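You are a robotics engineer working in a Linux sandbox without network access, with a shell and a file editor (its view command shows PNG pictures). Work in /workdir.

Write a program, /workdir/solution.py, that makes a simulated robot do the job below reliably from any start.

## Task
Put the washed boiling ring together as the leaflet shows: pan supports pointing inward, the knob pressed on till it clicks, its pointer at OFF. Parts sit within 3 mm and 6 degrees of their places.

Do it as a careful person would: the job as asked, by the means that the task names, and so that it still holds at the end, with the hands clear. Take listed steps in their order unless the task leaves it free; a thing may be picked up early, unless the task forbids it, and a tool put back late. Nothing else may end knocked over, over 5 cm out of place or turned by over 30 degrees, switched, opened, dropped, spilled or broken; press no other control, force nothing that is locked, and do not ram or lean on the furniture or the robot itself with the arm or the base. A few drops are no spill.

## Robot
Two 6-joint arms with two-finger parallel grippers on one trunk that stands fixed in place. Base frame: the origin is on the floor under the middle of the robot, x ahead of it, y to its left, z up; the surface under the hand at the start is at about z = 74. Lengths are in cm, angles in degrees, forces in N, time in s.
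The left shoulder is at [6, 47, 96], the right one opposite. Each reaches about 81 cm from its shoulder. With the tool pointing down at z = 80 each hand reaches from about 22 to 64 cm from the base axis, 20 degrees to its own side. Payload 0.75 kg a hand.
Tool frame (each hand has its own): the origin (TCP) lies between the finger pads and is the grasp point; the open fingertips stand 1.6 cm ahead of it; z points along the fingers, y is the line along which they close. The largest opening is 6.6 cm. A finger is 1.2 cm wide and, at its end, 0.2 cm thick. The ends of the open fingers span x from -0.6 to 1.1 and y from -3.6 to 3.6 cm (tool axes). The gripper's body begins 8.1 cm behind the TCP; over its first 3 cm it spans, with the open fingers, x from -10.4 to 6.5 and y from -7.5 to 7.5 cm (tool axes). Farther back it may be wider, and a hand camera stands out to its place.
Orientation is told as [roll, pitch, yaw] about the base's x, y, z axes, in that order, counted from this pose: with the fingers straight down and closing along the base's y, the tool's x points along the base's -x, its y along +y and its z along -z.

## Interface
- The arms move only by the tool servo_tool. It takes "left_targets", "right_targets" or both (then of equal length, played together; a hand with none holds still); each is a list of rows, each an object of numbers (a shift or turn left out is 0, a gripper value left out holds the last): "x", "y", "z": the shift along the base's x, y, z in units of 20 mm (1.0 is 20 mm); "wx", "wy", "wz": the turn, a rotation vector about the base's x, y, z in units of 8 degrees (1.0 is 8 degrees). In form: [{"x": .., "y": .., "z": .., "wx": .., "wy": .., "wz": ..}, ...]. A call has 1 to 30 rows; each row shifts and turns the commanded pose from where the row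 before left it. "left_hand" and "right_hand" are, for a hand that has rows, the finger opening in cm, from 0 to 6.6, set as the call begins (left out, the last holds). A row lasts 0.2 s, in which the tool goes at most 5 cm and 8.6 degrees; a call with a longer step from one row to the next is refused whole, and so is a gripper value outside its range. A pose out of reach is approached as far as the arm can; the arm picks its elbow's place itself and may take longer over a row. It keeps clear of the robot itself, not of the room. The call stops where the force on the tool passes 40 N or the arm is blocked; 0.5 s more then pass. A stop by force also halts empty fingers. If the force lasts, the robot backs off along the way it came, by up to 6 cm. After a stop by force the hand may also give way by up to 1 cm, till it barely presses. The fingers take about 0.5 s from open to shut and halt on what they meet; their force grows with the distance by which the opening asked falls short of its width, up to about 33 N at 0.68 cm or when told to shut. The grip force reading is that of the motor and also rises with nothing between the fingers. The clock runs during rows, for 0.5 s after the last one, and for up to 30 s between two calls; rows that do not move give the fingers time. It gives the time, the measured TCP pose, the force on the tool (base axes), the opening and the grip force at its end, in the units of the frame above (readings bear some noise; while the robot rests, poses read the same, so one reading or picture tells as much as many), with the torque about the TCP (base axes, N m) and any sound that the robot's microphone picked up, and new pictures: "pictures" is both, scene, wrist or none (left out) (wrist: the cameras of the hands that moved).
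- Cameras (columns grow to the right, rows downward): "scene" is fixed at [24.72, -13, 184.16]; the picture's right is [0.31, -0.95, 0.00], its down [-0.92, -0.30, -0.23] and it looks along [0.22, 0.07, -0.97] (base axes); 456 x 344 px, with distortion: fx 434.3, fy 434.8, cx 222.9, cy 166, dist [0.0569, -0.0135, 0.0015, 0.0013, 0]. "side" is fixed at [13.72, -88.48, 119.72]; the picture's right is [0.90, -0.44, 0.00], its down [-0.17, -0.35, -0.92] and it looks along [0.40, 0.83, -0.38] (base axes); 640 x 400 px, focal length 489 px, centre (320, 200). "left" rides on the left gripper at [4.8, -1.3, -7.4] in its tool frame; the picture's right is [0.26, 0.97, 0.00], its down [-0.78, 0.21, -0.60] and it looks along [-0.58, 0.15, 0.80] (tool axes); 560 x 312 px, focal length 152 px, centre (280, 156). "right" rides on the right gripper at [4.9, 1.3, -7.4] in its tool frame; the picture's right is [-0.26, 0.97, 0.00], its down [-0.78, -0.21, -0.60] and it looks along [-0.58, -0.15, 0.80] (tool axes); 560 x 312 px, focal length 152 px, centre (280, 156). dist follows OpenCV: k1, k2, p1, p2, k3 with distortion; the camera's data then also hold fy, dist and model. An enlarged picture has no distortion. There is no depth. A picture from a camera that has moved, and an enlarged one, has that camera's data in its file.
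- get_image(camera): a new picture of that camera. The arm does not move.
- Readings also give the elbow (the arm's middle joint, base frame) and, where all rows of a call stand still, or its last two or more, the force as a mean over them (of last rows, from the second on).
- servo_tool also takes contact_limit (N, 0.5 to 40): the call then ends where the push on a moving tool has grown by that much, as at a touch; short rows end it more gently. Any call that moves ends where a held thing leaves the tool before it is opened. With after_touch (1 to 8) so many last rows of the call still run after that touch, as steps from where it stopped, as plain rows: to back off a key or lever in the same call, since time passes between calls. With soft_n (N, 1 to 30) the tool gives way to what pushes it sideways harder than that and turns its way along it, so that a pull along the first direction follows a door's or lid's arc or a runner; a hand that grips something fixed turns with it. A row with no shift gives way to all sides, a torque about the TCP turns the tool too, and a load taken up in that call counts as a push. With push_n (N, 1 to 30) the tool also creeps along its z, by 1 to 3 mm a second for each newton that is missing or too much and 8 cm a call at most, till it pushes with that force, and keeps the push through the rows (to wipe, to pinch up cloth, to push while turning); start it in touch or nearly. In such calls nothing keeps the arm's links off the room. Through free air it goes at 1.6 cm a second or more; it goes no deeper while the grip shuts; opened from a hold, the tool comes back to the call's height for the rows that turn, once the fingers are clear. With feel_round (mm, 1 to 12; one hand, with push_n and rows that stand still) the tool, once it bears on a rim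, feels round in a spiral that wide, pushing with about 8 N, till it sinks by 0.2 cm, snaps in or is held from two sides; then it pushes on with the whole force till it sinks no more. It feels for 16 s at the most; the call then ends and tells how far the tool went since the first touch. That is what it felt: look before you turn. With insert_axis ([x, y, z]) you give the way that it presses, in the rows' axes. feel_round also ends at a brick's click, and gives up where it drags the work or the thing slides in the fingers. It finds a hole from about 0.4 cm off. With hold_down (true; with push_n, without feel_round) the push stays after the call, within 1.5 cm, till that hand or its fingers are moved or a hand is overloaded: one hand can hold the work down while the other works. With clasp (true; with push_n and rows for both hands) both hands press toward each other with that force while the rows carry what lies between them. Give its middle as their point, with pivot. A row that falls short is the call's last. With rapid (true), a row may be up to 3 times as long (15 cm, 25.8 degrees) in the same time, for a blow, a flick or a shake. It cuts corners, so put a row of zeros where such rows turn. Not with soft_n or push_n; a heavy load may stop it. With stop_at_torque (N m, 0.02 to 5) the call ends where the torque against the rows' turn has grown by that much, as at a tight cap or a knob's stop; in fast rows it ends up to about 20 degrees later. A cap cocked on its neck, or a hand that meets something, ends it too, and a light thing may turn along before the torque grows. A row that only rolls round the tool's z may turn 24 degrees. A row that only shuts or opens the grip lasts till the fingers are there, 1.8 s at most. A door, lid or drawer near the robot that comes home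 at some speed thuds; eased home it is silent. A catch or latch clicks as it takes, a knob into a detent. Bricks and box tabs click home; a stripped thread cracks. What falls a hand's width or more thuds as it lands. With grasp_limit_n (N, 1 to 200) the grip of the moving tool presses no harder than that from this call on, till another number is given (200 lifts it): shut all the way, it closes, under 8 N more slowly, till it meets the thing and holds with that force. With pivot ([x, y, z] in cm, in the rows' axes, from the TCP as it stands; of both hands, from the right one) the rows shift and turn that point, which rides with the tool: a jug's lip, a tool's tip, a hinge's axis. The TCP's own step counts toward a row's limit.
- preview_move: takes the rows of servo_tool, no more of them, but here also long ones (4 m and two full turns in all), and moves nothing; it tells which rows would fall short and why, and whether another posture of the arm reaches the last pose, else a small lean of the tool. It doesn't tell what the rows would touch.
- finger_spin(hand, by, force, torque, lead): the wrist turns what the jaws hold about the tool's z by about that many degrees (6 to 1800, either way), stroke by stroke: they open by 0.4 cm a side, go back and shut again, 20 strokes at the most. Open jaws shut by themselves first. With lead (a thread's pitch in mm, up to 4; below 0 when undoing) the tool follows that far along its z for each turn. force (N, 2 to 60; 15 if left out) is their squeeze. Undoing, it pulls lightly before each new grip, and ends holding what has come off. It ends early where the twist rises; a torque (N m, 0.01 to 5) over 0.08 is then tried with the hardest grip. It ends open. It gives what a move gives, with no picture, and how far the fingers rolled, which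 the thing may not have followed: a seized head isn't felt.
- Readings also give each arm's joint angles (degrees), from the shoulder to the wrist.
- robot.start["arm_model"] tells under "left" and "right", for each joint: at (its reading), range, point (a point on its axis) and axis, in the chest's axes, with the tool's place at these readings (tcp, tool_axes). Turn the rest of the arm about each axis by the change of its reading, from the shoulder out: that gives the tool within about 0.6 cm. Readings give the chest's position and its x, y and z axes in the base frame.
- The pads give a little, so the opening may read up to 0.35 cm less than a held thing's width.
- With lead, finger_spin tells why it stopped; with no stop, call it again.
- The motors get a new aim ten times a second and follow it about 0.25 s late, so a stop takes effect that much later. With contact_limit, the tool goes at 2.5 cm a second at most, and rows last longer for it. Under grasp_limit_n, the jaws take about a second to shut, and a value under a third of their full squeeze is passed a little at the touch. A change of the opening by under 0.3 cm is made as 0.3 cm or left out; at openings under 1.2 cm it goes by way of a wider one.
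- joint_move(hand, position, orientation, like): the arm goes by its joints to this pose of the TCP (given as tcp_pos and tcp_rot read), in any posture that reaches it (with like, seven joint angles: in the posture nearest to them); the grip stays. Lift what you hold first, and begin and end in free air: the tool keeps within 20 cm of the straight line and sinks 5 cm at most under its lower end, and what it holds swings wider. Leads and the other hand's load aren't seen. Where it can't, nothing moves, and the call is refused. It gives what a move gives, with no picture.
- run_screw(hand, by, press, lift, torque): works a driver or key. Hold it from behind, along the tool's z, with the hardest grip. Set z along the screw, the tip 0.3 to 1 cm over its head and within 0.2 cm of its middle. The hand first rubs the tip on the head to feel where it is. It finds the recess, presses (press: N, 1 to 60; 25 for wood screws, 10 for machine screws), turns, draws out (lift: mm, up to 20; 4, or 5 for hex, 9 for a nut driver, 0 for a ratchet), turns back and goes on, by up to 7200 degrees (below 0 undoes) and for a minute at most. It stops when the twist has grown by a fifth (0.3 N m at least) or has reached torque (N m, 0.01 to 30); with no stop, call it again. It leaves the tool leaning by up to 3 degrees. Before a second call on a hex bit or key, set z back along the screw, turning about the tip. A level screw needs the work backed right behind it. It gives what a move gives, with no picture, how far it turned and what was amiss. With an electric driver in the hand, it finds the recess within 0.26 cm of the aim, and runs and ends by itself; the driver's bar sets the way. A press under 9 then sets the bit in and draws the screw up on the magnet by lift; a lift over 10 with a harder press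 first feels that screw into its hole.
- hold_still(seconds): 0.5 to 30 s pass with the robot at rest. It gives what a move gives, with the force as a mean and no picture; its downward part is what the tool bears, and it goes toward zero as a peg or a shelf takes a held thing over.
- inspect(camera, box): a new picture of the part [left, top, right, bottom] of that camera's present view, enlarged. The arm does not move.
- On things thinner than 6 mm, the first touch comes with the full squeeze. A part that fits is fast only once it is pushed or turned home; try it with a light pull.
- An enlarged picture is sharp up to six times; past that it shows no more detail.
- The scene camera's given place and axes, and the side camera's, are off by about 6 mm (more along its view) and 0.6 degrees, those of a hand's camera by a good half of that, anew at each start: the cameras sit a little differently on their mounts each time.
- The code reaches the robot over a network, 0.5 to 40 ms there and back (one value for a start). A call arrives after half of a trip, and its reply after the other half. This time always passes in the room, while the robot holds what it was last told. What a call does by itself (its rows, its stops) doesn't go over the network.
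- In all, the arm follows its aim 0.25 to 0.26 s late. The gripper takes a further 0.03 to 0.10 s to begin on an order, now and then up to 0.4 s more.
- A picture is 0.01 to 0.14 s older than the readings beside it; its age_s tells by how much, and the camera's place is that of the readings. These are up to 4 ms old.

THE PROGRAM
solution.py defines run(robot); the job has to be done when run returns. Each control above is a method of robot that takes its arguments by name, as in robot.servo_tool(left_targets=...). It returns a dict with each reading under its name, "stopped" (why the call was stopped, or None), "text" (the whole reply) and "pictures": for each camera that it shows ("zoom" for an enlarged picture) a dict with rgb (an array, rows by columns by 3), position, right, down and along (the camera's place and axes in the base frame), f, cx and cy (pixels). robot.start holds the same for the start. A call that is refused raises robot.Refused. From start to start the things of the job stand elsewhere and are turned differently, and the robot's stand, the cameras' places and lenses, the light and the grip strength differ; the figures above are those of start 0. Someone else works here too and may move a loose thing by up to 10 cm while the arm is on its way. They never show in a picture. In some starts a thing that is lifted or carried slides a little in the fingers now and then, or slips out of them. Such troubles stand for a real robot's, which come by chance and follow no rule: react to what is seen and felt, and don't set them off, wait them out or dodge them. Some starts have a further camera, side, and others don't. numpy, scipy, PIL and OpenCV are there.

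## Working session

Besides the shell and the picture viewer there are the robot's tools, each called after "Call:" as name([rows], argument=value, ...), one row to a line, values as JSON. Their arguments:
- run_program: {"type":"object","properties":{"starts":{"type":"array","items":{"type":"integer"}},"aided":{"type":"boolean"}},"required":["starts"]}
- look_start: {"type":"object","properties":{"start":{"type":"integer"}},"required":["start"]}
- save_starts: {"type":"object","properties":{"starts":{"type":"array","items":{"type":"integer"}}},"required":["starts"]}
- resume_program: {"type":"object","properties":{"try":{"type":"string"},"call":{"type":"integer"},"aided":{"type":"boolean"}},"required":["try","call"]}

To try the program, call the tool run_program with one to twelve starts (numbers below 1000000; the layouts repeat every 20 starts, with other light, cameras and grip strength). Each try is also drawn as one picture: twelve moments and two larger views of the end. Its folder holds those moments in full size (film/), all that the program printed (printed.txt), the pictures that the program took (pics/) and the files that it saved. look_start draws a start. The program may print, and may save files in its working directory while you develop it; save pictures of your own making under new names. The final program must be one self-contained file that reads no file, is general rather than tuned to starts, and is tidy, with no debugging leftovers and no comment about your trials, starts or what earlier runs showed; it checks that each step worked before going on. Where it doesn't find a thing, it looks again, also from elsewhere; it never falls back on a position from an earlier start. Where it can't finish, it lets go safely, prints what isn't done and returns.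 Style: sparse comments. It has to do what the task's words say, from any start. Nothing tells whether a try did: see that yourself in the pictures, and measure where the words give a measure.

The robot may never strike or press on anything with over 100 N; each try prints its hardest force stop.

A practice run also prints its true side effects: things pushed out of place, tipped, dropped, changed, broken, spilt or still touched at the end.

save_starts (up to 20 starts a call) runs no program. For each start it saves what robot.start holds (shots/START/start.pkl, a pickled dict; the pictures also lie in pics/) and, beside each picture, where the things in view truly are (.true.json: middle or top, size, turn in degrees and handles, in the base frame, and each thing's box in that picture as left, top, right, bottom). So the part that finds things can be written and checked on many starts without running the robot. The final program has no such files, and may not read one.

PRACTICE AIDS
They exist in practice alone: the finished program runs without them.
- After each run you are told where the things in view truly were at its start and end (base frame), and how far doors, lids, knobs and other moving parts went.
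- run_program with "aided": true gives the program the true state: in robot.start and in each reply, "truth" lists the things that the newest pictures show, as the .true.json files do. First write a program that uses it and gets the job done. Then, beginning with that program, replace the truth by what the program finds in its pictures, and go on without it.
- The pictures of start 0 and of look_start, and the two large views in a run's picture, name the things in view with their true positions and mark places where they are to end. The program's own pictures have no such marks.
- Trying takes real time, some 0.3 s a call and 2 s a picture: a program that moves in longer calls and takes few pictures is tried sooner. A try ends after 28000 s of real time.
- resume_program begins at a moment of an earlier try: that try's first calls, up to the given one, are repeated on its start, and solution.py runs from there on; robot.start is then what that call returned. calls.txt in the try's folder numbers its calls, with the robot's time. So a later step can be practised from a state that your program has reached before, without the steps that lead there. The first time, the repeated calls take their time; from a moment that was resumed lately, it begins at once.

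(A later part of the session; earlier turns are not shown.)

```bash
cd /workdir; cat src/g_plan.py src/h_scene.py
```

```text
# ---------------------------------------------------------------- planning

BACK = pose([0, 0, -3.5])
DETOUR = 1.5
STRENGTH = 15.1
TURNS = np.array([pose(yaw=a) for a in range(0, 360, 10)])
Move = namedtuple('Move', 'cost planner hand grip turn end final')

# A support that is out of reach square on is pinched askew; the closing fingers turn it straight.
SKEWS = np.array(box((-20, -10, 0, 10, 20), (0,), range(-45, 46, 15)))
SLANTS = np.array([pose(rot=turn(skew * DEG)) for skew in SKEWS])
SLANT_COST = 2.5 + norm(SKEWS / [10, 1, 15]) ** 2 / 3


class Part:
    """seat: its pose on the body once it is put on; failed: hands and grips with which moving it went wrong."""

    def __init__(self, kind, place):
        self.kind, self.pose, self.seat, self.failed = kind, place, None, []


STAND = Part(Kind('stand', [], [lump(70, 82.3, half=(17.5, 70))], is_round=False), np.eye(4))


def corners(part, place=None):
    return apply(part.pose if place is None else place, part.kind.points)


def alike(a, b, shift=2., angle=30):
    """Whether two parts are of one kind and lie in about the same way."""
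    axes = slice(2 * a.kind.is_round, 3)
    return (a.kind is b.kind and norm(apply(a.pose, a.kind.middle) - apply(b.pose, a.kind.middle)) < shift
            and norm((a.pose - b.pose)[:3, axes].T).max() < angle * DEG)


def placed(parts, shift):
    return [Part(p.kind, shift @ p.pose) for p in parts]


def moved(balls, T):
    centres = balls[:, :3] @ np.swapaxes(T[..., :3, :3], -1, -2) + T[..., None, :3, 3]
    return np.concatenate([centres, balls[:, 3:] + 0 * centres[..., :1]], -1)


def arm_balls(hand, tips, gap):
    """Balls that cover hand and forearm; the first eight lie on the fingers' ends."""
    q = joints(hand, tips @ inv(TIPS))[0]
    elbow = shoulder(hand) + turn(q[..., :1] * UP) @ turn(q[..., 1:2] * AXES[1]) @ [UPPER_ARM[0], 0, UPPER_ARM[1]]
    balls = moved(hand_balls(gap), tips)
    elbow = np.concatenate([elbow, 4 + 0 * elbow[..., :1]], -1)[..., None, :]
    return np.concatenate([balls, balls[..., -1:, :] + np.c_[[.2, .4, .6]] * (elbow - balls[..., -1:, :])], -2)


def clearance(balls, parts):
    """How near any of the balls (..., n, 4) comes to the parts, 6 cm at most."""
    least = np.full(balls.shape[:-1], 6.)
    for part in parts:
        near = norm(balls[..., :3] - apply(part.pose, part.kind.middle)) - balls[..., 3] < part.kind.radius + 6
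        for T, half, radius in part.kind.lumps if near.any() else ():
            p = abs(apply(inv(part.pose @ T), balls[near][:, :3])) - half
            plan = norm(p[:, :2].clip(0)) + p[:, :2].max(1).clip(None, 0) - radius
            p = np.c_[plan, p[:, 2]]
            least[near] = np.minimum(least[near], norm(p.clip(0)) + p.max(1).clip(None, 0) - balls[near][:, 3])
    return least.min(-1)


def gap_between(a, b):
    return min(clearance(moved(a.kind.balls, a.pose), [b]), clearance(moved(b.kind.balls, b.pose), [a]))


def burden(hand, tips, weight):
    """The moment on the shoulder in N m; beyond its STRENGTH it can hold the arm, but hardly lift it."""
    q = joints(hand, tips @ inv(TIPS))[0]
    pitches = np.cumsum(q[..., [1, 2, 4]], -1) + [np.arctan2(*UPPER_ARM), 0, 0]
    return np.sin(pitches) @ [8, 5.1, 1.6] + weight * norm(tips[..., :2, 3] - shoulder(hand)[:2]) / 100


def strain(hand, tips, weight):
    """What a pose costs the arm: grows toward the end of its reach, its strength and its wrist's range."""
    q, margin = joints(hand, tips @ inv(TIPS))
    q = q / DEG
    slack = np.stack([(margin - .5) / 1.2, (q[..., 4] - 14) / 6, (118 - q[..., 4]) / 6,
                      (105 - abs(q[..., 3])) / 15, (168 - abs(q[..., 5])) / 5])
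    return (np.where(slack.min(0) > 0, [2, 1, 1, 1, 1] @ np.exp(-slack.clip(0)), np.inf) + (q[..., 5] / 300) ** 2
            + .5 * np.exp((burden(hand, tips, weight) - STRENGTH) / .3))


def in_reach(hand, tips, weight=0., limit=np.inf):
    """The pose, drawn toward the shoulder as far as the reach and a limit on the burden need it."""
    tips = tips.copy()
    inward = (shoulder(hand) - tips[:3, 3] + 21 * tips[:3, 2]) * [1, 1, 0]
    for _ in range(150):
        if joints(hand, tips @ inv(TIPS))[1] > .3 and burden(hand, tips, weight) < limit:
            break
        tips[:3, 3] += .2 * inward / norm(inward)
    return tips


def viewpoints(point, swings=(-50, 0, 50)):
    """Hands and poses from which a hand's camera looks at the point, the easiest first."""
    found = []
    for hand in SIDE:
        toward = point - shoulder(hand)
        for swing, lean, roll in box((0,), (0, 15, 30, 45), swings):
            tips = pose(point, yaw=np.arctan2(toward[1], toward[0]) / DEG + swing) @ pose(
                rot=turn([0, -lean * DEG, 0]) @ turn(roll * DEG * UP) @ TOOL_DOWN) @ pose([0, 0, -10])
            near = in_reach(hand, tips)
            found.append((min(strain(hand, near, 0), 9) + norm((near - tips)[:3, 3]) + lean / 30, hand, near))
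    return [view for _, *view in sorted(found, key=lambda f: f[0])]


def free_spots(part, others, body, area):
    """Level places on the deck, or on the table within the area, where the part may rest for a while."""
    kind, rng = part.kind, np.random.RandomState(0)
    rests = kind.rests[:1] if tilt_of(part.pose) < 45 else kind.rests
    count = 400 if kind.is_round else 5000
    spots = np.array([pose([x, y, body[2, 3]], yaw=a) @ rests[i % len(rests)]
                      for i, (x, y, a) in enumerate(rng.uniform([28, -33, 0], [60, 33, 360], (count, 3)))])
    on_deck = (abs(moved(kind.balls, inv(body) @ spots)[..., :2] + [3, 0]) < [15, 12]).all((1, 2))
    spots[~on_deck, 2, 3] += TABLE
    balls = moved(kind.balls, spots)
    inside = (balls[..., :2] @ area[:, :2].T + area[:, 2]).max((1, 2)) < -1
    room = np.minimum(clearance(balls + [0, 0, 1.6, 0], others),
                      clearance(balls, [p for p in others if p.kind is not BODY]))
    return spots[(on_deck | inside) & (room > 1.4)]


class Planner:
    """Works out by which hands, grips and stops on the way a part gets to one of the seats."""

    def __init__(self, part, seats, parts, body, area):
        self.part, self.kind, self.seats, self.body, self.area = part, part.kind, np.array(seats), body, area
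        self.others = [p for p in parts if p is not part]
        self.holds = [(hand, grip) for hand in SIDE for grip in part.kind.grips]
        self.turns = TURNS if part.kind.is_round else TURNS[:1]
        self.extra = np.array([grip.cost + sum(h == hand and norm(change(g.tips, grip.tips)[3:]) < 20 * DEG
                                               for h, g in part.failed) for hand, grip in self.holds])

    def handling(self, hand, grip, places, bottom, seating):
        """What it costs to take or leave the part at each of these places with this hand and grip."""
        tips, table = pose(.35 * (seating and self.kind.ledge) * UP) @ places @ grip.tips, self.body[2, 3] + TABLE
        rise = self.kind.entry - self.kind.seat + 1.5 if seating else 3
        balls = hand_balls(grip.gap)
        low = tips[:, 2, 3:] + tips[:, 2, :3] @ balls[:, :3].T - balls[:, 3]
        good = np.flatnonzero((low[:, :8].min(1) > bottom) & (low[:, 8:].min(1) > table - .2) & (tips[:, 2, 2] < 0))
        cost = np.full(len(places), np.inf)
        if len(good):
            stages = np.stack([tips[good], tips[good] @ BACK, pose(rise * UP) @ tips[good]])
            cost[good] = (strain(hand, stages.reshape(-1, 4, 4), self.kind.weight).reshape(3, -1).max(0)
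                          + (np.arccos(-tips[good, 2, 2].clip(-1)) / (50 * DEG)) ** 3)
            stages, good = stages[:, np.isfinite(cost[good])], good[np.isfinite(cost[good])]
        if len(good):
            balls = arm_balls(hand, stages.reshape(-1, 4, 4), grip.gap)
            ends, rest = balls[:, :8], balls[:, 8:]
            room = np.min([clearance(rest, self.others + [STAND]), (rest @ [0, 0, 1, -1]).min(1) - table + .5,
                           clearance(ends, [p for p in self.others if p.seat is None]) + .2], 0).reshape(3, -1).min(0)
            cost[good] += np.where(room > .3, 2.5 * np.exp(-(room.clip(0) - .3) / .6), np.inf)
            if not seating:
                cost[good] += 4 * (clearance(ends, self.others).reshape(3, -1).min(0) < .1)
        return cost

    def costs(self, holds, places, seating=False):
        """By hold, place and turn of the part about its own axis."""
        turned = (places[:, None] @ self.turns).reshape(-1, 4, 4)
        bottom = moved(self.kind.balls, turned)[..., 2].min(1)
        cost = [self.handling(*hold, turned, bottom, seating) for hold in holds]
        return np.reshape(cost, (len(holds), len(places), len(self.turns)))

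    @cached_property
    def relays(self):
        """Spots for a stop on the way, what each hold costs there, and what it costs to go on from each."""
        spots = free_spots(self.part, self.others, self.body, self.area)[:30 if self.kind.is_round else 1500]
        stays = self.costs(self.holds, spots)
        stay = stays.min(2)
        onward = direct = self.costs(self.holds, self.seats, True).min((1, 2))
        for _ in range(2):
            worth = (stay + (self.extra + onward)[:, None]).min(0) + DETOUR
            onward = np.minimum(direct, (stay + worth).min(1, initial=np.inf))
        return spots, stays, worth

    @cached_property
    def takes(self):
        """For each hold: what it costs to take the part, and the turn of the part that the hand aims at."""
        found, bottom = [], corners(self.part)[:, 2].min()
        for (hand, grip), extra in zip(self.holds, self.extra):
            cost, turns = self.handling(hand, grip, self.part.pose @ self.turns, bottom, False), self.turns
            if np.isinf(cost.min()) and self.kind is SUPPORT and grip.width < 1 and tilt_of(self.part.pose) < 10:
                turns = pose(grip.tips[:3, 3]) @ SLANTS @ pose(-grip.tips[:3, 3])
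                wide = Grip(grip.tips, grip.width, OPEN)
                cost = self.handling(hand, wide, self.part.pose @ turns, bottom, False) + SLANT_COST
            found.append((cost.min() + extra, turns[cost.argmin()]))
        return found

    def refuge(self, hold, home):
        """Where the part is best laid down from this hold: at home, else on a free spot not far off."""
        places = np.vstack([[home], free_spots(self.part, self.others, self.body, self.area)[:300]])
        far = norm((places - home)[:, :3, 3])
        cost = self.costs([hold], places)[0] + (DETOUR * (far > 0) + far / 20)[:, None]
        j, k = np.unravel_index(cost.argmin(), cost.shape)
        return places[j] @ self.turns[k]

    def move(self, relay, hold=None):
        """The best next move: with any hand and grip, or on with the hold that the part is in."""
        holds, takes = ([hold], [(0, ALONE)]) if hold else (self.holds, self.takes)
        places, puts = self.seats, self.costs(holds, self.seats, True)
        if relay:
            spots, stays, worth = self.relays
            stays = self.costs(holds, spots) if hold else stays
            places, puts = np.vstack([places, spots]), np.hstack([puts, stays + worth[:, None]])
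        total = np.array([cost for cost, _ in takes])[:, None, None] + puts
        i, j, k = np.unravel_index(total.argmin(), total.shape)
        return Move(total.min(), self, *holds[i], takes[i][1], places[j] @ self.turns[k], j < len(self.seats))


def best_move(planners, hold=None):
    """The cheapest move of any of these parts; stops on the way are weighed only where the direct way is dear."""
    for relay in (False, True):
        move = min((planner.move(relay, hold) for planner in planners), key=lambda m: m.cost)
        if move.cost < (np.inf if relay else DETOUR + .5):
            return move
    raise Trouble(f'no grip brings the {planners[0].kind.name} to its seat')


# ---------------------------------------------------------------- the view from above

AREA = np.array([[20., -62.], [86., 66.]])
SCALE = 8.


def overhead(robot, name, table, camera=None):
    """What a camera would show if it looked straight down, pieced together from enlargements."""
    whole = Picture(robot.get_image(camera=name)['pictures'][name])
    camera = whole.camera if camera is None else camera
    eye = camera[:3, 3]
    size = ((AREA[1] - AREA[0])[::-1] * SCALE).astype(int)
    centre = (AREA[1] - eye[:2])[::-1] * SCALE
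    u, v = np.meshgrid(np.arange(size[0]) + .5, np.arange(size[1]) + .5)
    ground = np.dstack([AREA[1, 0] - v / SCALE, AREA[1, 1] - u / SCALE, table + 0 * u])

    def warped(picture):
        uv = picture.pixel(apply(inv(camera), ground)).astype(np.float32)
        rgb = cv2.remap(picture.rgb, uv, None, cv2.INTER_CUBIC, borderMode=cv2.BORDER_REPLICATE)
        return rgb.astype(np.float32), np.minimum(uv, picture.size - 1 - uv).min(2).clip(0, 25), uv

    coarse, shown, uv = warped(whole)
    low, high = uv[shown > 0].min(0), uv[shown > 0].max(0)
    span = whole.size * min(whole.f / (eye[2] - table) / SCALE, .6)
    corners = [np.linspace(a, max(a, b - s), int((b - a - s) / (.88 * s)) + 2) for a, b, s in zip(low, high, span)]
    total, weights = coarse * 1e-3, np.full(shown.shape, 1e-3)
    for corner in np.stack(np.meshgrid(*corners), -1).reshape(-1, 2):
        if ((uv > corner + .06 * span) & (uv < corner + .94 * span)).all(2).sum() > 500:
            frame = [int(a) for a in np.r_[corner, np.minimum(corner + span, whole.size)].round()]
            tile, weight, _ = warped(Picture(robot.inspect(camera=name, box=frame)['pictures']['zoom']))
            fair = (weight > 0) & (shown > 0) & (tile.max(2) < 245) & (coarse.max(2) < 245)
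            total += tile * coarse[fair].mean(0) / tile[fair].mean(0) * weight[..., None]
            weights += weight
    return Picture(dict(rgb=(total / weights[..., None]).clip(0, 255).astype(np.uint8), position=eye,
                        right=[0, -1, 0], down=[-1, 0, 0], along=-UP, f=SCALE * (eye[2] - table),
                        cx=centre[0], cy=centre[1]))


class Survey:
    """Finds things in the view from above."""

    def __init__(self, view):
        self.view, self.eye = view, inv(view.camera)
        rgb = cv2.GaussianBlur(view.rgb.astype(np.float32), (0, 0), 1) + 4
        r, g, b = (rgb / np.median(rgb[np.ptp(rgb, axis=2) < .25 * rgb.max(2)], 0)).transpose(2, 0, 1)
        warm, red = (((r - b) / r - .25) / .15).clip(0, 1), ((.62 - g / r) / .1).clip(0, 1)
        self.floor = cv2.morphologyEx((cv2.blur(warm, (15, 15)) > .5).astype(np.uint8), cv2.MORPH_OPEN,
                                      np.ones((45, 45), np.uint8))
        top = np.where((self.floor == 0) & (g > .55), g, 1)
        local = cv2.medianBlur((top[::8, ::8] * 100).clip(1, 255).astype(np.uint8), 31)
        dark = ((.85 - g * 100 / cv2.resize(local, g.shape[::-1])) / .2).clip(0, 1)
        self.colours = {'dark': dark * (1 - warm), 'grey': (1 - dark) * (1 - warm),
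                        'brass': warm * (1 - red), 'red': warm * red}

    def correct(self, fix):
        self.view.camera = fix @ self.view.camera
        self.eye = inv(self.view.camera)

    def tint(self, kind, points):
        return self.view.read(self.colours[kind.colour], points).mean(-1) if kind.colour else 0

    def outline(self, points):
        mask = np.zeros(self.floor.shape, np.uint8)
        cv2.fillConvexPoly(mask, cv2.convexHull(self.view.pixel(apply(self.eye, points)).astype(np.int32)), 1)
        return mask

    def candidates(self, kind, rests, level, free, count, block=16, coarse=1):
        """The best places on a grid for a thing that rests in one of these ways on the free part of a level."""
        steps = np.arange(-block / 2, block / 2, .1 + .4 * coarse)
        grid = np.stack(np.meshgrid(steps, steps, 0), -1).reshape(-1, 3)
        found = []
        for middle in box(*(np.arange(a, b - 4, block) + block / 2 for a, b in AREA.T), (level,)):
            shifts = grid[self.view.read(free, apply(self.eye, grid + middle)) > 0]
            for rest in rests if len(shifts) else ():
                T, offset = self.eye @ pose(middle) @ rest, (shifts @ self.eye[:3, :3].T)[:, None]
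                for _, points, normals in samples([self.view], [(kind.shapes, ALONE)], T, [], kind.radius + 2):
                    score = self.view.nearness(apply(T, points) + offset, normals, coarse).mean(1)
                    score += .25 * self.tint(kind, apply(T, kind.core) + offset)
                    found += [(score[i], pose(shifts[i] + middle) @ rest) for i in np.argsort(-score)[:12]]
        chosen = []
        for _, T in sorted(found, key=lambda f: -f[0])[:1500]:
            if len(chosen) < count and all(norm(change(C, T) * [1, 1, 1, 3, 3, 3]) > 2 for C in chosen):
                chosen.append(T)
        return chosen

    def fit(self, kind, guess, cov, beside):
        """A score and the refined place."""
        screens = [(p.kind.shapes, self.eye @ p.pose) for p in beside]
        fit = Fit([self.view], [(kind.shapes, ALONE)], self.eye @ guess, kind.doubt(guess, cov), screens, tries=0)
        place = self.view.camera @ fit.pose
        score = fit.match * min(1, fit.count / 40) + .5 * self.tint(kind, apply(fit.pose, kind.core))
        if kind.colour not in (None, 'grey'):
            shape = self.outline(apply(place, kind.points))
            halo = cv2.dilate(shape, np.ones((25, 25), np.uint8)) > cv2.dilate(shape, np.ones((11, 11), np.uint8))
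            score -= .6 * self.colours[kind.colour][halo].sum() / (halo.sum() + 1)
        return score, place

    def body(self, table, fitted):
        """The body's place; fitted are the parts that sit on it."""
        rests = [pose(yaw=a) for a in range(-60, 61, 4)]
        score, place = max((self.fit(BODY, T, spread([.7, .7, 1], .6, 3), placed(fitted, T))
                            for T in self.candidates(BODY, rests, table - TABLE, 1 - self.floor, 4, 64, 2)),
                           key=lambda f: f[0])
        return place if score > .5 else None

    def parts(self, wanted, body, known, former, refuted, least):
        """Gives the best fitting places to the wanted kinds, none of them overlapping another or a known thing."""
        deck = self.outline(apply(body, box((-18.9, 13), (-13, 13), (0,))))
        free = 1 - np.max([self.floor] + [self.outline(corners(p)) for p in known if p.kind is not BODY], 0)
        found = []
        for kind in dict.fromkeys(wanted):
            for rest in kind.rests:
                rests = [pose(yaw=a) @ rest for a in range(0, 360, 360 if kind.is_round else 15)]
                for level, mask in ((TABLE, free > deck), (0, free & deck)):
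                    usual = rest is kind.rests[0] and level == TABLE
                    for T in self.candidates(kind, rests, body[2, 3] + level, mask, 3 + 4 * usual * wanted.count(kind)):
                        score, place = self.fit(kind, T, spread([.4, .4, .15], .5, 6), known)
                        if all(gap_between(Part(kind, place), other) > -.4 for other in known):
                            found.append((score + .1 * usual, Part(kind, place)))
        for part in former:
            if part.kind in wanted and not any(alike(part, other) for other in known):
                score, place = self.fit(part.kind, part.pose, spread([.3, .3, .15], 1, 3), known)
                found.append((score + .15, Part(part.kind, place)))
        parts = []
        for score, part in sorted(found, key=lambda f: -f[0]):
            if (score > least - .15 * (part.kind is DISH) and [p.kind for p in parts].count(part.kind) < wanted.count(part.kind)
                    and all(gap_between(part, other) > -.4 for other in parts)
                    and not any(alike(part, other) for other in refuted)):
                parts.append(part)
        return parts
```

```bash
cd /workdir; cat src/i_job.py
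```

```text
# ---------------------------------------------------------------- the job

ORDER = STACK + [SUPPORT] * 4 + [KNOB]
GUIDES = {LARGE: HEAD, SMALL: HEAD, CAP: SMALL}
TOP = 74.
OFFSET_SPREAD = np.array([1.2, .5, .5, 3, 2, 3]) * DEG
BODY_SPREAD = np.array([1.5, 1.5, .3, DEG])
DRIFT = np.r_[[.05 * DEG] * 6, .02, .02, .005, .05 * DEG]


class Job:
    """Keeps track of the parts, and of how far the arms' readings and the body's place may be off."""

    def __init__(self, robot):
        self.robot = robot
        self.arms = {hand: Arm(robot, hand) for hand in SIDE}
        self.cov = np.diag(np.r_[OFFSET_SPREAD, OFFSET_SPREAD, BODY_SPREAD] ** 2)
        self.body = self.body_in_scene = self.area = None
        self.parts, self.refuted, self.calibrated, self.least_score = [], [], set(), 1.22

    def table(self):
        return self.body.pose[2, 3] + TABLE if self.body else TOP

    def seated(self):
        return [p for p in self.parts if p.seat is not None]

    def undone(self):
        kinds = list(ORDER)
        for part in self.seated():
            if part is not self.body:
                kinds.remove(part.kind)
        return kinds

    def shift_body(self, place):
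        self.body.pose = place
        for part in self.seated():
            part.pose = place @ part.seat

    # ---- seeing

    def screens(self, arm, without):
        """All else that may stand in the hand camera's way."""
        eye = inv(arm.camera())
        things = [(p.kind.shapes, inv(arm.mount) @ arm.held if p is arm.load else eye @ p.pose)
                  for p in self.parts if p not in without]
        return [arm.fingers()] + [(shapes, T) for shapes, T in things if norm(T[:3, 3]) < 45]

    def observe(self, arm, pictures, group, place, doubts):
        """Fits things whose place has these doubts; what is seen also corrects the offsets and the body's place."""
        index, on_body = np.r_[np.arange(6) + 6 * (arm.hand == 'right'), 12:16], group[0] is self.body

        def predict(d):
            camera = forward(arm.hand, arm.angles() + d[:6])[0] @ TIPS @ arm.mount
            return inv(camera) @ (place @ pose(d[6:9], yaw=d[9] / DEG) if on_body else pose(d[8] * UP) @ place)

        guess, H = predict(np.zeros(10)), np.zeros((6, 16))
        H[:, index] = np.transpose([change(guess, predict(d)) / 1e-4 for d in np.eye(10) * 1e-4])
        self.cov[index, index] += DRIFT ** 2
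        cov = H @ self.cov @ H.T + carried(spread(.1, .25), inv(arm.tips()) @ place)
        fit = best_fit(pictures, [(p.kind.shapes, p.seat if on_body else ALONE) for p in group], guess,
                       [cov + doubt for doubt in doubts], self.screens(arm, group))
        if fit.match < .5 or fit.count < 20:
            raise Trouble(f'the {group[0].kind.name} is not where it was')
        gain = self.cov @ H.T @ fit.prior
        d = gain @ change(guess, fit.pose)
        self.cov -= gain @ (np.linalg.inv(fit.prior) - fit.cov) @ gain.T
        for i, each in enumerate(self.arms.values()):
            each.offsets = each.offsets + d[6 * i:6 * i + 6]
        for part in self.parts[1:]:
            part.pose = pose(d[14] * UP) @ part.pose
        self.shift_body(self.body.pose @ pose(d[12:15], yaw=d[15] / DEG))
        return arm.camera() @ fit.pose

    def see_body(self, arm, pictures):
        return self.observe(arm, pictures, self.seated(), self.body.pose, [0])

    def see_part(self, arm, part, doubt):
        pictures = arm.look(corners(part))
        doubts = [part.kind.doubt(part.pose, cov) for cov in (doubt, spread([1.5, 1.5, .3], 3, 15))]
        part.pose = self.observe(arm, pictures, [part], part.pose, doubts)

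    def apart(self, arm, pictures, body, front):
        """The pictures without the edges of the body and what sits on it, unless the front thing hides them."""
        behind = [(p.kind.shapes, inv(arm.camera()) @ body @ p.seat) for p in self.seated()]
        return [p.without(behind, [arm.fingers(), front]) for p in pictures]

    def see_load(self, arm, pictures, body=None, fresh=False):
        """Finds the load in the hand; unless it is freshly taken, only a clearly better fit counts as a slide."""
        kind, guess = arm.load.kind, inv(arm.mount) @ arm.held
        if body is not None:
            pictures = self.apart(arm, pictures, body, (kind.shapes, guess))
        covs = [carried(spread([shift, shift / 3, shift], [tilt / 3, tilt], tilt / 3), pose([0, 0, .5]) @ arm.held)
                for shift, tilt in ((.15, 2) if fresh else (.04, .4), (.4, 6))]
        fit = best_fit(pictures, [(kind.shapes, ALONE)], guess, covs, [arm.fingers()], 2 * fresh)
        if fit.match < .45 or fit.count < 15:
            raise Trouble(f'the {kind.name} is not in the hand as it was')
        held = arm.mount @ fit.pose
        arm.held = held @ pose(yaw=-yaw_of(inv(arm.held) @ held) if kind.is_round else 0)

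    def sight(self, arm, seat):
        """Looks at body and load; gives the seat's place."""
        pictures = arm.look(np.vstack([corners(arm.load, T) for T in (arm.tips() @ arm.held, self.body.pose @ seat)]))
        body = self.see_body(arm, pictures)
        self.see_load(arm, pictures, body)
        return body @ seat

    def check(self, arm, part, seat):
        """Looks whether a part that was let go at this seat sits in it."""
        kind, part.pose = part.kind, self.body.pose @ seat
        pictures = arm.look(corners(part))
        body = self.see_body(arm, pictures)
        guess = inv(arm.camera()) @ body @ seat
        covs = [kind.doubt(seat, cov) for cov in (spread(.12, 1, 2), spread([.6, .6, .6], 6, 8))]
        fit = best_fit(self.apart(arm, pictures, body, (kind.shapes, guess)), [(kind.shapes, ALONE)], guess, covs,
                       self.screens(arm, [part]))
        if fit.match < .45:
            raise Trouble(f'the {kind.name} is not where it was put')
        miss = change(guess, fit.pose)
        part.pose = self.body.pose @ seat @ nudge(miss)
        foot = apply(nudge(miss), kind.points[kind.points[:, 2] == 0])
        if norm(miss[:2]) < .5 and abs(foot[:, 2]).max() < .5 and norm(miss[3:]) < 7 * DEG:
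            part.seat = seat @ pose([*miss[:2] * kind.is_round, 0])

    def calibrate(self, arm):
        """Looks at the body from three sides, and finds the fingertips in these pictures."""
        toward = self.body.pose[:3, 3] - shoulder(arm.hand)
        bearing, views, found = np.arctan2(toward[1], toward[0]) / DEG, [], []
        fingers = inv(arm.mount)
        for swing, lean, roll, back in ((0, 10, 0, 12), (25, 30, 40, 8), (-25, 25, -40, 6)):
            T = (pose(self.body.pose[:3, 3] + 13 * UP, yaw=bearing + swing)
                 @ pose([-back, 0, 0], turn([0, -lean * DEG, 0]) @ turn(UP * roll * DEG) @ TOOL_DOWN))
            self.travel(arm, in_reach(arm.hand, T), OPEN)
            pictures = arm.look(apply(arm.tips(), box((-1, 1), (-4, 4), (-3, 0))))
            views.append((arm.reply, pictures))
            found.append(change(fingers, Fit(pictures, [(finger_shapes(OPEN), ALONE)], fingers,
                                             carried(spread([.25, .25, .45], .3), fingers)).pose))
        arm.mount = inv(fingers @ nudge(np.median(found, 0)))
        try:
            for arm.reply, pictures in views:
                self.see_body(arm, pictures)
        finally:
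            arm.reply = views[-1][0]
        self.calibrated.add(arm)
        self.park(arm)

    def views(self):
        """Views from above: by the fixed camera, then by the hands' cameras."""
        for arm in self.arms.values():
            self.park(arm)
        yield Survey(overhead(self.robot, 'scene', TOP)), True
        for hand, arm in self.arms.items():
            for x, y in ((34, 26), (46, 34), (36, 0)):
                self.travel(arm, in_reach(hand, pose([x, y * SIDE[hand], self.table() + 24], TOOL_DOWN)), OPEN)
                arm.reply = self.robot.hold_still(seconds=.5)
                yield Survey(overhead(self.robot, hand, self.table(), arm.camera())), False
            self.park(arm)

    def find_body(self, survey, fixed):
        """Takes the body's place from a view, and brings the fixed camera's view in line with the hands' cameras."""
        place = survey.body(TOP, self.seated()[1:])
        if place is not None and self.body is None:
            self.body = Part(BODY, pose([*place[:2, 3], TOP - TABLE], yaw=yaw_of(place)))
            self.body.seat, self.parts = ALONE, [self.body]
        if place is not None and fixed:
            shift = ALONE if self.body_in_scene is None else inv(self.body_in_scene) @ place
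            if self.body_in_scene is None or norm(shift[:2, 3]) > .8 or abs(yaw_of(shift)) > 2:
                self.shift_body(self.body.pose @ pose([*shift[:2, 3], 0], yaw=yaw_of(shift)))
                self.cov[12:, 12:] += np.diag(np.array([.5, .5, 0, DEG]) ** 2)
                self.body_in_scene = place
        for arm in self.arms.values():
            if self.body and arm not in self.calibrated:
                self.calibrate(arm)
        if fixed and self.body_in_scene is not None:
            survey.correct(self.body.pose @ inv(self.body_in_scene))

    def survey(self):
        """Finds the body and the loose parts anew."""
        found, former = [], [p for p in self.parts if p.seat is None]
        for survey, fixed in self.views():
            if fixed or self.body is None:
                self.find_body(survey, fixed)
            if self.body:
                wanted = self.undone()
                for part in found:
                    wanted.remove(part.kind)
                found += survey.parts(wanted, self.body.pose, self.seated() + found, former, self.refuted,
                                      self.least_score)
                if len(found) == len(self.undone()):
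                    break
        else:
            self.refuted.clear()
            self.least_score = max(.9, self.least_score - .16)
        if self.body is None:
            raise Trouble('the body of the boiling ring is not to be seen')
        for part in found:
            part.failed = [hold for p in former if alike(p, part) for hold in p.failed]
        self.parts = self.seated() + found
        if self.area is None:
            self.area = ConvexHull(np.vstack([corners(p)[:, :2] for p in self.parts])).equations

    # ---- moving

    def travel(self, arm, goal, gap=None):
        """Goes up, then across to a place above the goal, high enough to clear everything."""
        others, table = [p for p in self.parts if p is not arm.load], self.table()

        def balls(tips):
            hand = arm_balls(arm.hand, tips, OPEN)
            return np.concatenate([hand, moved(arm.load.kind.balls, tips @ arm.held)], -2) if arm.load else hand

        def lowest(tips):
            return (balls(tips) @ [0, 0, 1, -1]).min() - table

        for level in np.arange(11, 32, 1.5):
            start, end = (pose(max(0, level - lowest(T)) * UP) @ T for T in (arm.tips(), goal))
            start = in_reach(arm.hand, start, arm.weight(), arm.strength)
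            a, b = arm.solve(start), arm.solve(in_reach(arm.hand, end))
            path = np.linspace(a, b, int(abs(b - a).max() / DEG / 3) + 2)
            tips = np.array([forward(arm.hand, q)[0] @ TIPS for q in path])
            if clearance(balls(tips), others).min() > 2.5 and lowest(tips) > 10:
                break
        if norm(change(arm.tips(), start)) > .3:
            arm.line(start, 1.5 if arm.load else 2.)
        arm.follow(path[1:], 2. if arm.load else 4., gap)

    def park(self, arm):
        goal = pose([20, 50 * SIDE[arm.hand], 106], TOOL_DOWN)
        if norm(change(arm.tips(), goal)) > 6:
            self.travel(arm, goal)

    def take(self, arm, part, move):
        """Picks the part up; false if it lies too far from where the move was planned for."""
        grip, planned = move.grip, Part(part.kind, part.pose)
        askew = not part.kind.is_round and not np.allclose(move.turn, ALONE)
        arm.wide = OPEN if askew else grip.gap

        def goal():
            return part.pose @ move.turn @ grip.tips

        self.travel(arm, goal() @ BACK, arm.wide)
        try:
            self.see_part(arm, part, spread([.7, .7, .15], .5, 5))
            if alike(planned, part, 1.5, 8):
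                arm.line(goal() @ BACK)
                self.see_part(arm, part, spread([.25, .25, .2], .8, 2))
        except Trouble:
            self.refuted.append(planned)
            raise
        if not alike(planned, part, 1.8, 10):
            return False
        arm.line(goal() @ pose([0, 0, -1.8]), 1.)
        arm.settle(goal() @ pose([0, 0, -1.8]), within=(.15, .3), tries=3)
        arm.line(pose(.15 * UP) @ goal(), .7)
        arm.settle(goal(), within=(.12, .12), tries=4)
        if norm((arm.tips() - goal())[:3, 3]) > .6:
            raise Trouble(f'the fingers did not get to the {part.kind.name}')
        arm.grip(0)
        if not grip.width - .4 < arm.gap() < grip.width + .3 or arm.empty():
            arm.grip(arm.wide)
            raise Trouble(f'the fingers did not shut on the {part.kind.name}')
        arm.load, arm.source = part, part.pose @ move.turn
        arm.held = inv(arm.tips()) @ arm.source
        arm.held[1, 3] -= apply(arm.held, grip.tips[:3, 3])[1]
        self.lift(arm)
        self.see_load(arm, arm.look(corners(part, arm.tips() @ arm.held)), fresh=True)
        return True

    def lift(self, arm):
        """Lifts the load; one that is too heavy at this reach is first slid nearer, where there is room."""
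        kind, tips = arm.load.kind, arm.tips()
        if arm.burden() > arm.strength:
            near = in_reach(arm.hand, tips, kind.weight, arm.strength - .4)
            there = Part(kind, near @ inv(tips) @ arm.source)
            if all(gap_between(there, p) > .5 for p in self.parts if p is not arm.load):
                arm.line(pose(.5 * UP) @ near, .5, touching=True)
                arm.source = there.pose
        arm.line(pose(3 * UP) @ arm.tips(), .7)

    def put_on(self, arm, seat, grip):
        """Lowers the load into its seat, feeling for the way in where it catches; false once it has left the grip."""
        kind = arm.load.kind
        guide = [p.seat for p in self.seated() if p.kind is GUIDES.get(kind)]
        aim = pose([*guide[0][:2, 3], 0]) @ seat if guide else seat

        def tips(height):
            return goal @ pose((height - kind.seat) * UP) @ inv(arm.held)

        def offset():
            return (inv(goal) @ arm.tips() @ arm.held)[:3, 3] + kind.seat * UP

        goal = self.body.pose @ aim
        self.travel(arm, tips(kind.entry + 2))
        goal = self.sight(arm, aim)
        for attempt in range(5):
            if arm.slid(grip, 2):
                return False
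            arm.line(tips(kind.entry + 1.2), 1.5)
            goal = self.sight(arm, aim)
            arm.settle(tips(kind.entry), arm.held[:3, 3], .5, (.1, .25), 4)
            goal = self.sight(arm, aim)
            if not arm.settle(tips(kind.entry), arm.held[:3, 3], .45, (.05, .28)) and attempt < 2:
                continue
            arm.heard, held, end = '', arm.held, max(kind.let_go(arm.held), kind.seat)
            level = end if kind.ledge else max(end - .1, kind.entry - .8)
            arm.dip(arm.held[:3, 3], goal[2, 3] - kind.seat + level, .6 if kind.ledge else .9)
            if end + .1 < offset()[2] < kind.entry - .3 and not kind.ledge:
                arm.line(tips(end - .2), .4, touching=True)
            if kind is KNOB and offset()[2] < end + .5:
                arm.push_home()
            goal = self.sight(arm, aim)
            # Feeling round shifts what lies loose under a guide, and turns a support in the fingers.
            if offset()[2] > end + .3 and not kind.ledge and (attempt > 1 or not (guide or kind is SUPPORT)):
                arm.feel()
                self.cov[12:, 12:] += np.diag(np.array([.15, .15, 0, .5 * DEG]) ** 2)
                if kind is KNOB and offset()[2] < end + .5:
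                    arm.push_home()
                goal = self.sight(arm, aim)
            centred = end < kind.entry - .4 or norm(offset()[:2]) < .12 + .03 * attempt
            if arm.clicked() if kind is KNOB else centred and offset()[2] < end + .3:
                return True
            # A support that has caught on the socket's rim tips toward where the room is.
            lean = (inv(held) @ arm.held)[:2, 2]
            if kind is SUPPORT and norm(lean) > .8 * DEG and norm(offset()[:2]) < .3:
                aim = aim @ pose([*.2 * lean / norm(lean), 0])
        raise Trouble(f'the {kind.name} does not go into its seat')

    def lay_down(self, arm, place):
        def miss():
            return (arm.tips() @ arm.held - place)[:3, 3]

        if norm(miss() * [2, 2, 1]) > 3 or norm(change(place, arm.tips() @ arm.held)[3:]) > 15 * DEG:
            above = pose(2 * UP) @ place @ inv(arm.held)
            self.travel(arm, above)
            arm.line(above)
            with suppress(Trouble):
                self.see_load(arm, arm.look(corners(arm.load, arm.tips() @ arm.held)))
            arm.settle(place @ inv(arm.held), arm.held[:3, 3], .7, (.3, .3), 3)
        if norm(miss()) > 3.5:
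            raise Trouble(f'the {arm.load.kind.name} did not get to where it was to be laid')
        with suppress(Trouble):
            arm.dip(arm.held[:3, 3], place[2, 3] - .2)
        arm.load.pose = pose([*miss()[:2], 0]) @ place
        arm.release()

    def free_seats(self, kind):
        if kind is SUPPORT:
            return [S for S in SOCKETS if all(norm((p.seat - S)[:3, 3]) > 2 for p in self.seated())]
        return [pose(STEM + kind.seat * UP, yaw=90) if kind is KNOB else pose(kind.seat * UP)]

    def move_one(self, kind):
        """Brings a part of this kind to its seat, or to a stop on the way."""
        seats = [self.body.pose @ S for S in self.free_seats(kind)]
        planners = [Planner(p, seats, self.parts, self.body.pose, self.area)
                    for p in self.parts if p.kind is kind and p.seat is None]
        if not planners:
            raise Trouble(f'the {kind.name} is not to be seen')
        move = best_move(planners)
        part, arm, body = move.planner.part, self.arms[move.hand], self.body.pose
        for other in self.arms.values():
            if other is not arm:
                self.park(other)
        try:
            if not self.take(arm, part, move):
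                return
            for _ in range(3):
                if arm.slid(move.grip):
                    move = best_move([move.planner], arm.hold())
                if not move.final:
                    return self.lay_down(arm, pose((self.body.pose - body)[2, 3] * UP) @ move.end)
                seat = inv(body) @ move.end
                if self.put_on(arm, seat, move.grip):
                    arm.release()
                    return self.check(arm, part, seat)
            raise Trouble(f'the {kind.name} keeps sliding in the fingers')
        finally:
            if part.seat is None and move.final:
                part.failed.append((move.hand, move.grip))

    def recover(self):
        """Lays down what a hand still holds, and draws the hands back."""
        for arm in self.arms.values():
            if arm.load and not arm.empty():
                place = arm.source
                if norm((arm.tips() @ arm.held - place)[:2, 3]) > 1.5:
                    place = Planner(arm.load, [], self.parts, self.body.pose, self.area).refuge(arm.hold(), place)
                self.lay_down(arm, place)
            arm.load = None
            if arm.tips()[2, 3] < self.table() + 20:
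                arm.line(arm.tips() @ BACK, .8)

    def assemble(self):
        setbacks, sure = 0, False
        while self.undone() and setbacks < 10:
            before = len(self.undone())
            try:
                if not sure:
                    self.recover()
                    self.survey()
                sure = True
                self.move_one(self.undone()[0])
            except (Trouble, self.robot.Refused) as trouble:
                print(f'Looking again: {trouble}.')
                sure = False
            setbacks = 0 if len(self.undone()) < before else setbacks + 1
        with suppress(Trouble, self.robot.Refused):
            self.recover()
            for arm in self.arms.values():
                self.park(arm)


def run(robot):
    job = Job(robot)
    job.assemble()
    if job.undone():
        print('Not put on:', ', '.join(kind.name for kind in job.undone()))
    else:
        print('The boiling ring is put together.')
```

```bash
cd /workdir; cat dev/mk.sh; cat dev/dbg.py; cat dev/rec.py; cat dev/truth.py; cat dev/sv.py; cat dev/x9.py; cat dev/x8.py; cat dev/st.py; ls runs | tail -30; df -h . | tail -1
```

```text
#!/bin/bash
# usage: mk.sh [extra files]; builds solution.py from src plus the given dev files
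cd /workdir; cat src/*.py > solution.py; for f in "$@"; do cat dev/$f >> solution.py; done

# ---- debugging layer
import sys
def _v(a,d=2): return '['+' '.join(f'{x:.{d}f}' for x in a)+']'
def _p(*a): print(*a,flush=True)
def _n(): return f'#{len(_R.log)-1}'
def _lean(g): return round(np.arccos(np.clip(-g.tips[2,2],-1,1))/DEG*(1 if g.tips[2,0]>0 else -1))
_F=Fit.__init__; _fits=[]
def _fit(s,pictures,things,guess,cov,screens=(),tries=3):
    _F(s,pictures,things,guess,cov,screens,tries); _fits.append(s); del _fits[:-4]
    if pictures[0].size[0]<1000:
        nm=lambda sh:next((k.name for k in list(NAMES.values()) if k.shapes is sh),'fingers')
        s.note=dict(call=len(_R.log)-1,n=len(pictures),things=[(nm(a),b) for a,b in things],screens=[(nm(a),b) for a,b in screens],guess=guess,cov=cov,pose=s.pose,match=s.match,count=s.count,quality=s.quality,gap=_R.last.get(_hand[0]+'_finger_gap'),used=False)
        _R.notes.append(s.note)
Fit.__init__=_fit
_BF=best_fit; _last=[None,'']
def best_fit(pictures,things,guess,covs,screens,tries=3):
    f=_BF(pictures,things,guess,covs,screens,tries); f.note['used']=True; _last[0]=f
    _last[1]=f"{_n()} m={f.match:.2f} n={f.count} q="+'/'.join(f'{x.quality:.2f}' for x in _fits[-len(covs):])+(' WIDE' if len(covs)>1 and f is _fits[-1] else '')+f" d{_v(change(f.guess,f.pose)*[1,1,1,1/DEG,1/DEG,1/DEG],1)}"
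    return f
_hand=['left']
def _truth(part,near):
    tp=true_parts(_R.last.get('truth',[])); c=[t for t in tp if t.kind is part.kind]
    if not c or not _B: return ''
    B=[t for t in tp if t.kind is BODY]; B=B[0].pose if B else _B[0]
    mid=lambda k:apply(near,[1.75*(k is SUPPORT),0,{DISH:.9,HEAD:2.5,LARGE:1.1,RING:.43,SMALL:1.7,CAP:.85,SUPPORT:4.15,KNOB:1.1}[k]])
    t=min(c,key=lambda t:norm(apply(inv(B),t.t['centre'])-mid(part.kind))); tc=apply(inv(B),t.t['centre'])
    return f" TRUE c{_v(tc)} err{_v(mid(part.kind)-tc)} tilt {t.t['tilt']}"+('' if part.kind.is_round else f" yaw {wrap(t.t['yaw']+180-yaw_of(B)):.0f}")
def _desc(T): return f"{_v(T[:3,3])} tilt {tilt_of(T):.1f} yaw {yaw_of(T):.1f}"
def _wrap(cls,name,after=None,before=None):
    f=getattr(cls,name)
    def g(s,*a,**k):
        if before: before(s,*a,**k)
        try: r=f(s,*a,**k)
        except Trouble as e:
            if name.startswith('see') or name=='check': _p(f'   {name} FAILED',_last[1])
            raise
        if after: after(s,r,*a,**k)
        return r
    setattr(cls,name,g)
def _sb(s,r,arm,*a,**k): _p('   body',_last[1])
def _sp(s,r,arm,part,*a,**k): T=inv(s.body.pose)@part.pose; _p('   part',_last[1],_desc(T),_truth(part,T))
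def _sl(s,r,arm,pics,body=None,**k):
    T=inv(s.body.pose if body is None else body)@arm.tips()@arm.held
    _p('   load',_last[1],f'gap {arm.gap():.2f}',_desc(T),_truth(arm.load,T))
def _ck(s,r,arm,part,seat): T=inv(s.body.pose)@part.pose; _p('   CHECK',part.kind.name,'OK' if part.seat is not None else 'BAD',_last[1],_desc(T),_truth(part,T))
_wrap(Job,'see_body',_sb); _wrap(Job,'see_part',_sp); _wrap(Job,'see_load',_sl); _wrap(Job,'check',_ck)
_wrap(Arm,'look',before=lambda s,*a,**k:_hand.__setitem__(0,s.hand))
def _st(s,r,goal,point=(0,0,0),*a,**k): r or _p(f'   settle {r} {_n()}',_v(apply(s.tips(),point)-apply(goal,point)))
_wrap(Arm,'dip',lambda s,r,point,level,*a:_p(f'   dip {_n()} short {apply(s.tips(),point)[2]-level:.2f} F',_v(s.reply[s.hand+'_force'],0)))
_wrap(Arm,'settle',_st)
def _ln(s,r,goal,*a,**k):
    if k.get('touching'): _p(f'   pressed {_n()}',_v((s.tips()-goal)[:3,3]),'F',_v(s.reply[s.hand+'_force'],0))
_wrap(Arm,'line',_ln)
def _sd(s,r,*a,**k):
    x=[l for l in s.reply['text'].split('\n') if 'hear' in l or 'first touch' in l]
    if x: _p('   SAID',_n(),x,'F',_v(s.reply[s.hand+'_force'],0))
_wrap(Arm,'send',_sd)
_wrap(Job,'take',before=lambda s,arm,part,m:_p(f"TAKE {part.kind.name} {arm.hand} lean {_lean(m.grip)} w {m.grip.width:.1f} cost {m.cost:.1f} {'' if m.final else 'RELAY '}"+('SKEW '+_v(change(ALONE,m.turn)[3:]/DEG,0) if not part.kind.is_round and not np.allclose(m.turn,ALONE) else '')+'at',_desc(part.pose),f"{_n()} t={_R.last['time']:.0f}"))
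_wrap(Job,'put_on',before=lambda s,arm,seat,*a:_p(' SEAT',_desc(seat),_n()))
_wrap(Job,'lift',lambda s,r,arm:_p(f'   lifted {_n()} burden {burden(arm.hand,arm.tips(),arm.load.kind.weight):.2f} of {arm.strength:.2f}'))
_wrap(Job,'lay_down',before=lambda s,arm,place:_p(' LAY',_desc(place),_n()))
_wrap(Job,'calibrate',lambda s,r,arm:_p('CAL',arm.hand,_v(arm.offsets/DEG),_desc(s.body.pose),'true',_desc(_B[0]) if _B else ''))
def _sv(s,r):
    _p('SURVEY',_n(),f"t={_R.last['time']:.0f}",'; '.join(f"{p.kind.name[-7:]} {_v(apply(p.pose,p.kind.middle),1)}"+(f' tilt {tilt_of(p.pose):.0f}' if tilt_of(p.pose)>5 else '') for p in s.parts if p.seat is None))
_wrap(Job,'survey',_sv)
_wrap(Survey,'parts',lambda s,r,wanted,*a:_p(f'  view {_n()} found {len(r)} of {len(wanted)}'))
def _save(s,*a,**k):
    d=dict(cov=s.cov,body_in_scene=s.body_in_scene,area=s.area,parts=[(p.kind.name,p.pose,p.seat) for p in s.parts],
      arms={h:dict(offsets=a.offsets,bias=a.bias,aim=a.aim,mount=a.mount,wide=a.wide,held=a.held,source=a.source,load=s.parts.index(a.load) if a.load in s.parts else None) for h,a in s.arms.items()})
    _R.notes.append(dict(call=-1,state=_pk.dumps(d),at=len(_R.log)-1))
for _m in ('move_one','recover','put_on'): _wrap(Job,_m,before=_save)
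def restore(R,blob):
    d=_pk.loads(blob); s=Job(R); s.cov,s.body_in_scene,s.area=d['cov'],d['body_in_scene'],d['area']
    for n,T,seat in d['parts']: s.parts.append(Part(NAMES[n],T)); s.parts[-1].seat=seat
    s.body=s.parts[0]; s.calibrated=set(s.arms.values())
    for h,a in d['arms'].items():
        s.arms[h].__dict__.update(a); s.arms[h].load=None if a['load'] is None else s.parts[a['load']]
    return s
_run=run
def _main(R): _run(R)
def run(robot):
    global _R,_B
    import traceback
    _R=Recorder(robot); _B=[t.pose for t in true_parts(robot.start.get('truth',[])) if t.kind is BODY]
    real=sys.stdout; sys.stdout=open('dbg.txt','w'); t0=_tm.process_time()
    try: _main(_R)
    except Exception: print(traceback.format_exc())
    finally: sys.stdout.close(); sys.stdout=real; _R.dump()
    print(''.join(l[:110].rstrip()+'\n' for l in open('dbg.txt') if l.startswith(('Looking','Not put','The boil','Traceback')) or ' BAD ' in l),f'cpu {_tm.process_time()-t0:.0f}')

import pickle as _pk, time as _tm
np.set_printoptions(precision=2,suppress=True,linewidth=170)
class Recorder:
    """records all calls"""
    def __init__(s,robot):
        s.robot=robot; s.start=robot.start; s.Refused=robot.Refused; s.last=dict(robot.start); s.tag=''; s.log=[('start','',{},robot.start)]; s.notes=[]
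    def __getattr__(s,name):
        def f(**k):
            r=getattr(s.robot,name)(**k); s.last.pop('heard',None); s.last.update({a:b for a,b in r.items() if a!='pictures'})
            P={c:dict(p,rgb=None,file=len(s.log)) for c,p in r.get('pictures',{}).items()}
            for c,p in r.get('pictures',{}).items(): P[c]['jpg']=cv2.imencode('.png',p['rgb'])[1]
            s.log.append((name,s.tag,k,dict(s.last,pictures=P))); return r
        return f
    def dump(s): _pk.dump(s.log,open('log.pkl','wb')); _pk.dump(s.notes,open('notes.pkl','wb'))
NAMES={k.name:k for k in STACK+[SUPPORT,KNOB,BODY]}; NAMES.update({'burner cover ring':RING,'gas knob':KNOB,'boiling ring body':BODY})
def true_parts(truth):
    out=[]
    for t in truth:
        k=NAMES.get(t['name']); c=t['centre']
        if k is BODY: out.insert(0,Part(k,pose([c[0],c[1],t['foot_top_z'][0]+7],yaw=t['yaw']+90)@pose([2,0,0])))
        elif k: out.append(Part(k,pose([c[0],c[1],t['foot_top_z'][0]],yaw=t['yaw']+180)@pose([-1.75*(k is SUPPORT),0,0])))
        if k: (out[0] if k is BODY else out[-1]).t=t
    return out
from eng import *
import sys,time
exec(open('truth.py').read())
class Replay:
    def __init__(s,L,i=None): s.q=[e for e in L if e[1]=='survey'] if i is None else L[i:]
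    def get_image(s,**k): return s.q.pop(0)[3]
    def inspect(s,**k): return s.q.pop(0)[3] if s.q and s.q[0][0]=='inspect' else s.last
    def __getattribute__(s,n):
        f=object.__getattribute__(s,n)
        if n!='inspect': return f
        def g(**k): s.last=f(**k); return s.last
        return g
_f=Survey.fit; found=[]
def fit(s,kind,*a): r=_f(s,kind,*a); found.append((*r,kind)); return r
Survey.fit=fit
if __name__=='__main__':
  for n in sys.argv[1:]:
    L=load(n); tp=true_parts(L[0][3]['truth']); t0=time.time(); found.clear()
    S=Survey(overhead(Replay(L),'scene',74)); B=S.body(74,[]); t1=time.time(); fix=tp[0].pose@inv(B)
    print(n,'body',round(max(f[0] for f in found),2),fmt(change(tp[0].pose,B)),round(t1-t0,1))
    ps=S.parts(STACK+[SUPPORT]*4+[KNOB],B,[Part(BODY,B)],[]); o=[]
    for t in tp[1:]:
        c=[p for p in ps if p.kind is t.kind and norm((fix@p.pose-t.pose)[:2,3])<3 and tilt_of(p.pose)<10]
        if not c: o.append(t.kind.name+' MISSING'); continue
        d=(fix@c[0].pose-t.pose)[:3,3]; wrong=max([f[0] for f in found if f[2] is t.kind and (tilt_of(f[1])>10 or min(norm((fix@f[1]-u.pose)[:2,3]) for u in tp if u.kind is t.kind)>3)],default=0)
        sc=[f[0] for f in found if f[1] is c[0].pose][0]
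        o.append(f"{t.kind.name[:3]} {sc:.2f}/{wrong:.2f} {norm(d[:2]):.1f}"+('' if t.kind.is_round else f" {wrap(yaw_of(fix@c[0].pose)-yaw_of(t.pose)):.0f}°"))
    print('   ',' | '.join(o),round(time.time()-t1,1),flush=True)
def _main(R):
    J=Job(R); J.survey(); rng=np.random.RandomState(int(abs(_B[0][0,3]*1000+_B[0][1,3]*77)))
    keep={0:0,1:1,2:2,3:4,4:2,5:3}[int(abs(_B[0][0,3]*10))%6]
    class Dropped(Exception): pass
    print('Looking keep',keep)
    def drop(arm,goal):
        f=arm.follow; u=rng.uniform(.25,1.05)
        def follow(path,speed=3.,gap=None,touching=False):
            if speed==2. and arm.load:
                f(path[:max(1,int(u*len(path)))],speed); T=arm.tips()@arm.held; arm.grip(min(6.6,arm.gap()+1.6)); raise Dropped(T)
            f(path,speed,gap,touching)
        arm.follow=follow
        try: J.travel(arm,goal)
        finally: arm.follow=f
    while len(ORDER)-len(J.undone())<keep: J.move_one(J.undone()[0])
    J.put_on=lambda arm,seat,grip:drop(arm,J.body.pose@pose((arm.load.kind.entry+2-arm.load.kind.seat)*UP)@seat@inv(arm.held))
    J.lay_down=lambda arm,place:drop(arm,pose(2*UP)@place@inv(arm.held))
    todo=J.undone(); todo.remove(SUPPORT); 
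    for kind in todo:
        try:
            for _ in range(3): J.move_one(kind)
            continue
        except Trouble as e:
            print('Looking again',e)
            for a in J.arms.values():
                if a.load: a.grip(OPEN); J.parts.remove(a.load); a.load=None
            continue
        except Dropped as d: T=d.args[0]
        arm=[a for a in J.arms.values() if a.load][0]; part=arm.load; arm.load=None; J.parts.remove(part)
        for a in J.arms.values(): J.park(a)
        _save(J); at=len(R.log); overhead(R,'scene',TOP)
        tp=[t for t in true_parts(R.last['truth']) if t.kind is kind and not any(p.kind is kind and norm((apply(p.pose,kind.middle)-t.t['centre'])[:2])<2.5 for p in J.parts)]
        if not tp: print('Looking DROP',kind.name,'gone'); continue
        t=min(tp,key=lambda t:norm(np.array(t.t['centre'])[:2]-T[:2,3])).t; c=np.array(t['centre'])
        print(f"Looking DROP {kind.name} from {_v(apply(inv(_B[0])@T,kind.middle),0)} to {_v(apply(inv(_B[0]),c),1)} tilt {t['tilt']}")
        views=viewpoints(c); N=dict(call=-2,at=at,kind=kind.name,drop=T,truth=t,views=[])
        for hand,tips in [views[0],next(v for v in views if v[0]==views[0][0] and norm(change(views[0][1],v[1])[3:])>40*DEG)]:
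            a=J.arms[hand]; J.travel(a,tips,OPEN); a.look(c+np.array(box(*[(-1,1)]*3))*kind.radius*.8)
            N['views'].append(dict(call=len(R.log)-1,hand=hand,camera=a.camera(),fingers=inv(a.mount),gap=a.gap()))
        R.notes.append(N)
        J.parts.append(Part(Kind('junk',[],[lump(c[2]-3,t['foot_top_z'][1],kind.radius*.8,at=pose([c[0],c[1],0]))],is_round=False),ALONE)); NAMES['junk']=J.parts[-1].kind
def _main(R):
    J=restore(R,BLOB); J.survey=lambda f=J.survey,n=[0]:(n.append(1),f() if len(n)>2 else None); J.assemble()
    print('Not put on',[k.name for k in J.undone()])
# usage: st.py run call -> writes dev/state.py with the Job state saved at that call
import sys,pickle,glob
NS=pickle.load(open(glob.glob(f'/workdir/runs/{sys.argv[1]}')[0]+'/notes.pkl','rb'))
S=[N for N in NS if N['call']<0]
if len(sys.argv)<3: print([N['at'] for N in S])
else: open('/workdir/dev/state.py','w').write('BLOB='+repr([N for N in S if N['at']==int(sys.argv[2])][-1]['state'])+'\n')
020_start5
020_start7
021_start0
022_start7
023_start0
023_start1
023_start2
023_start3
023_start4
023_start5
025_start1
025_start12
025_start16
025_start7
026_start12
027_start12
028_start12
029_start12
030_start12
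031_start16
031_start6
031_start8
031_start9
032_start10
033_start11
033_start13
033_start14
033_start15
033_start17
033_start18
/dev/vda        252G  4.5G   77G   6% /
```

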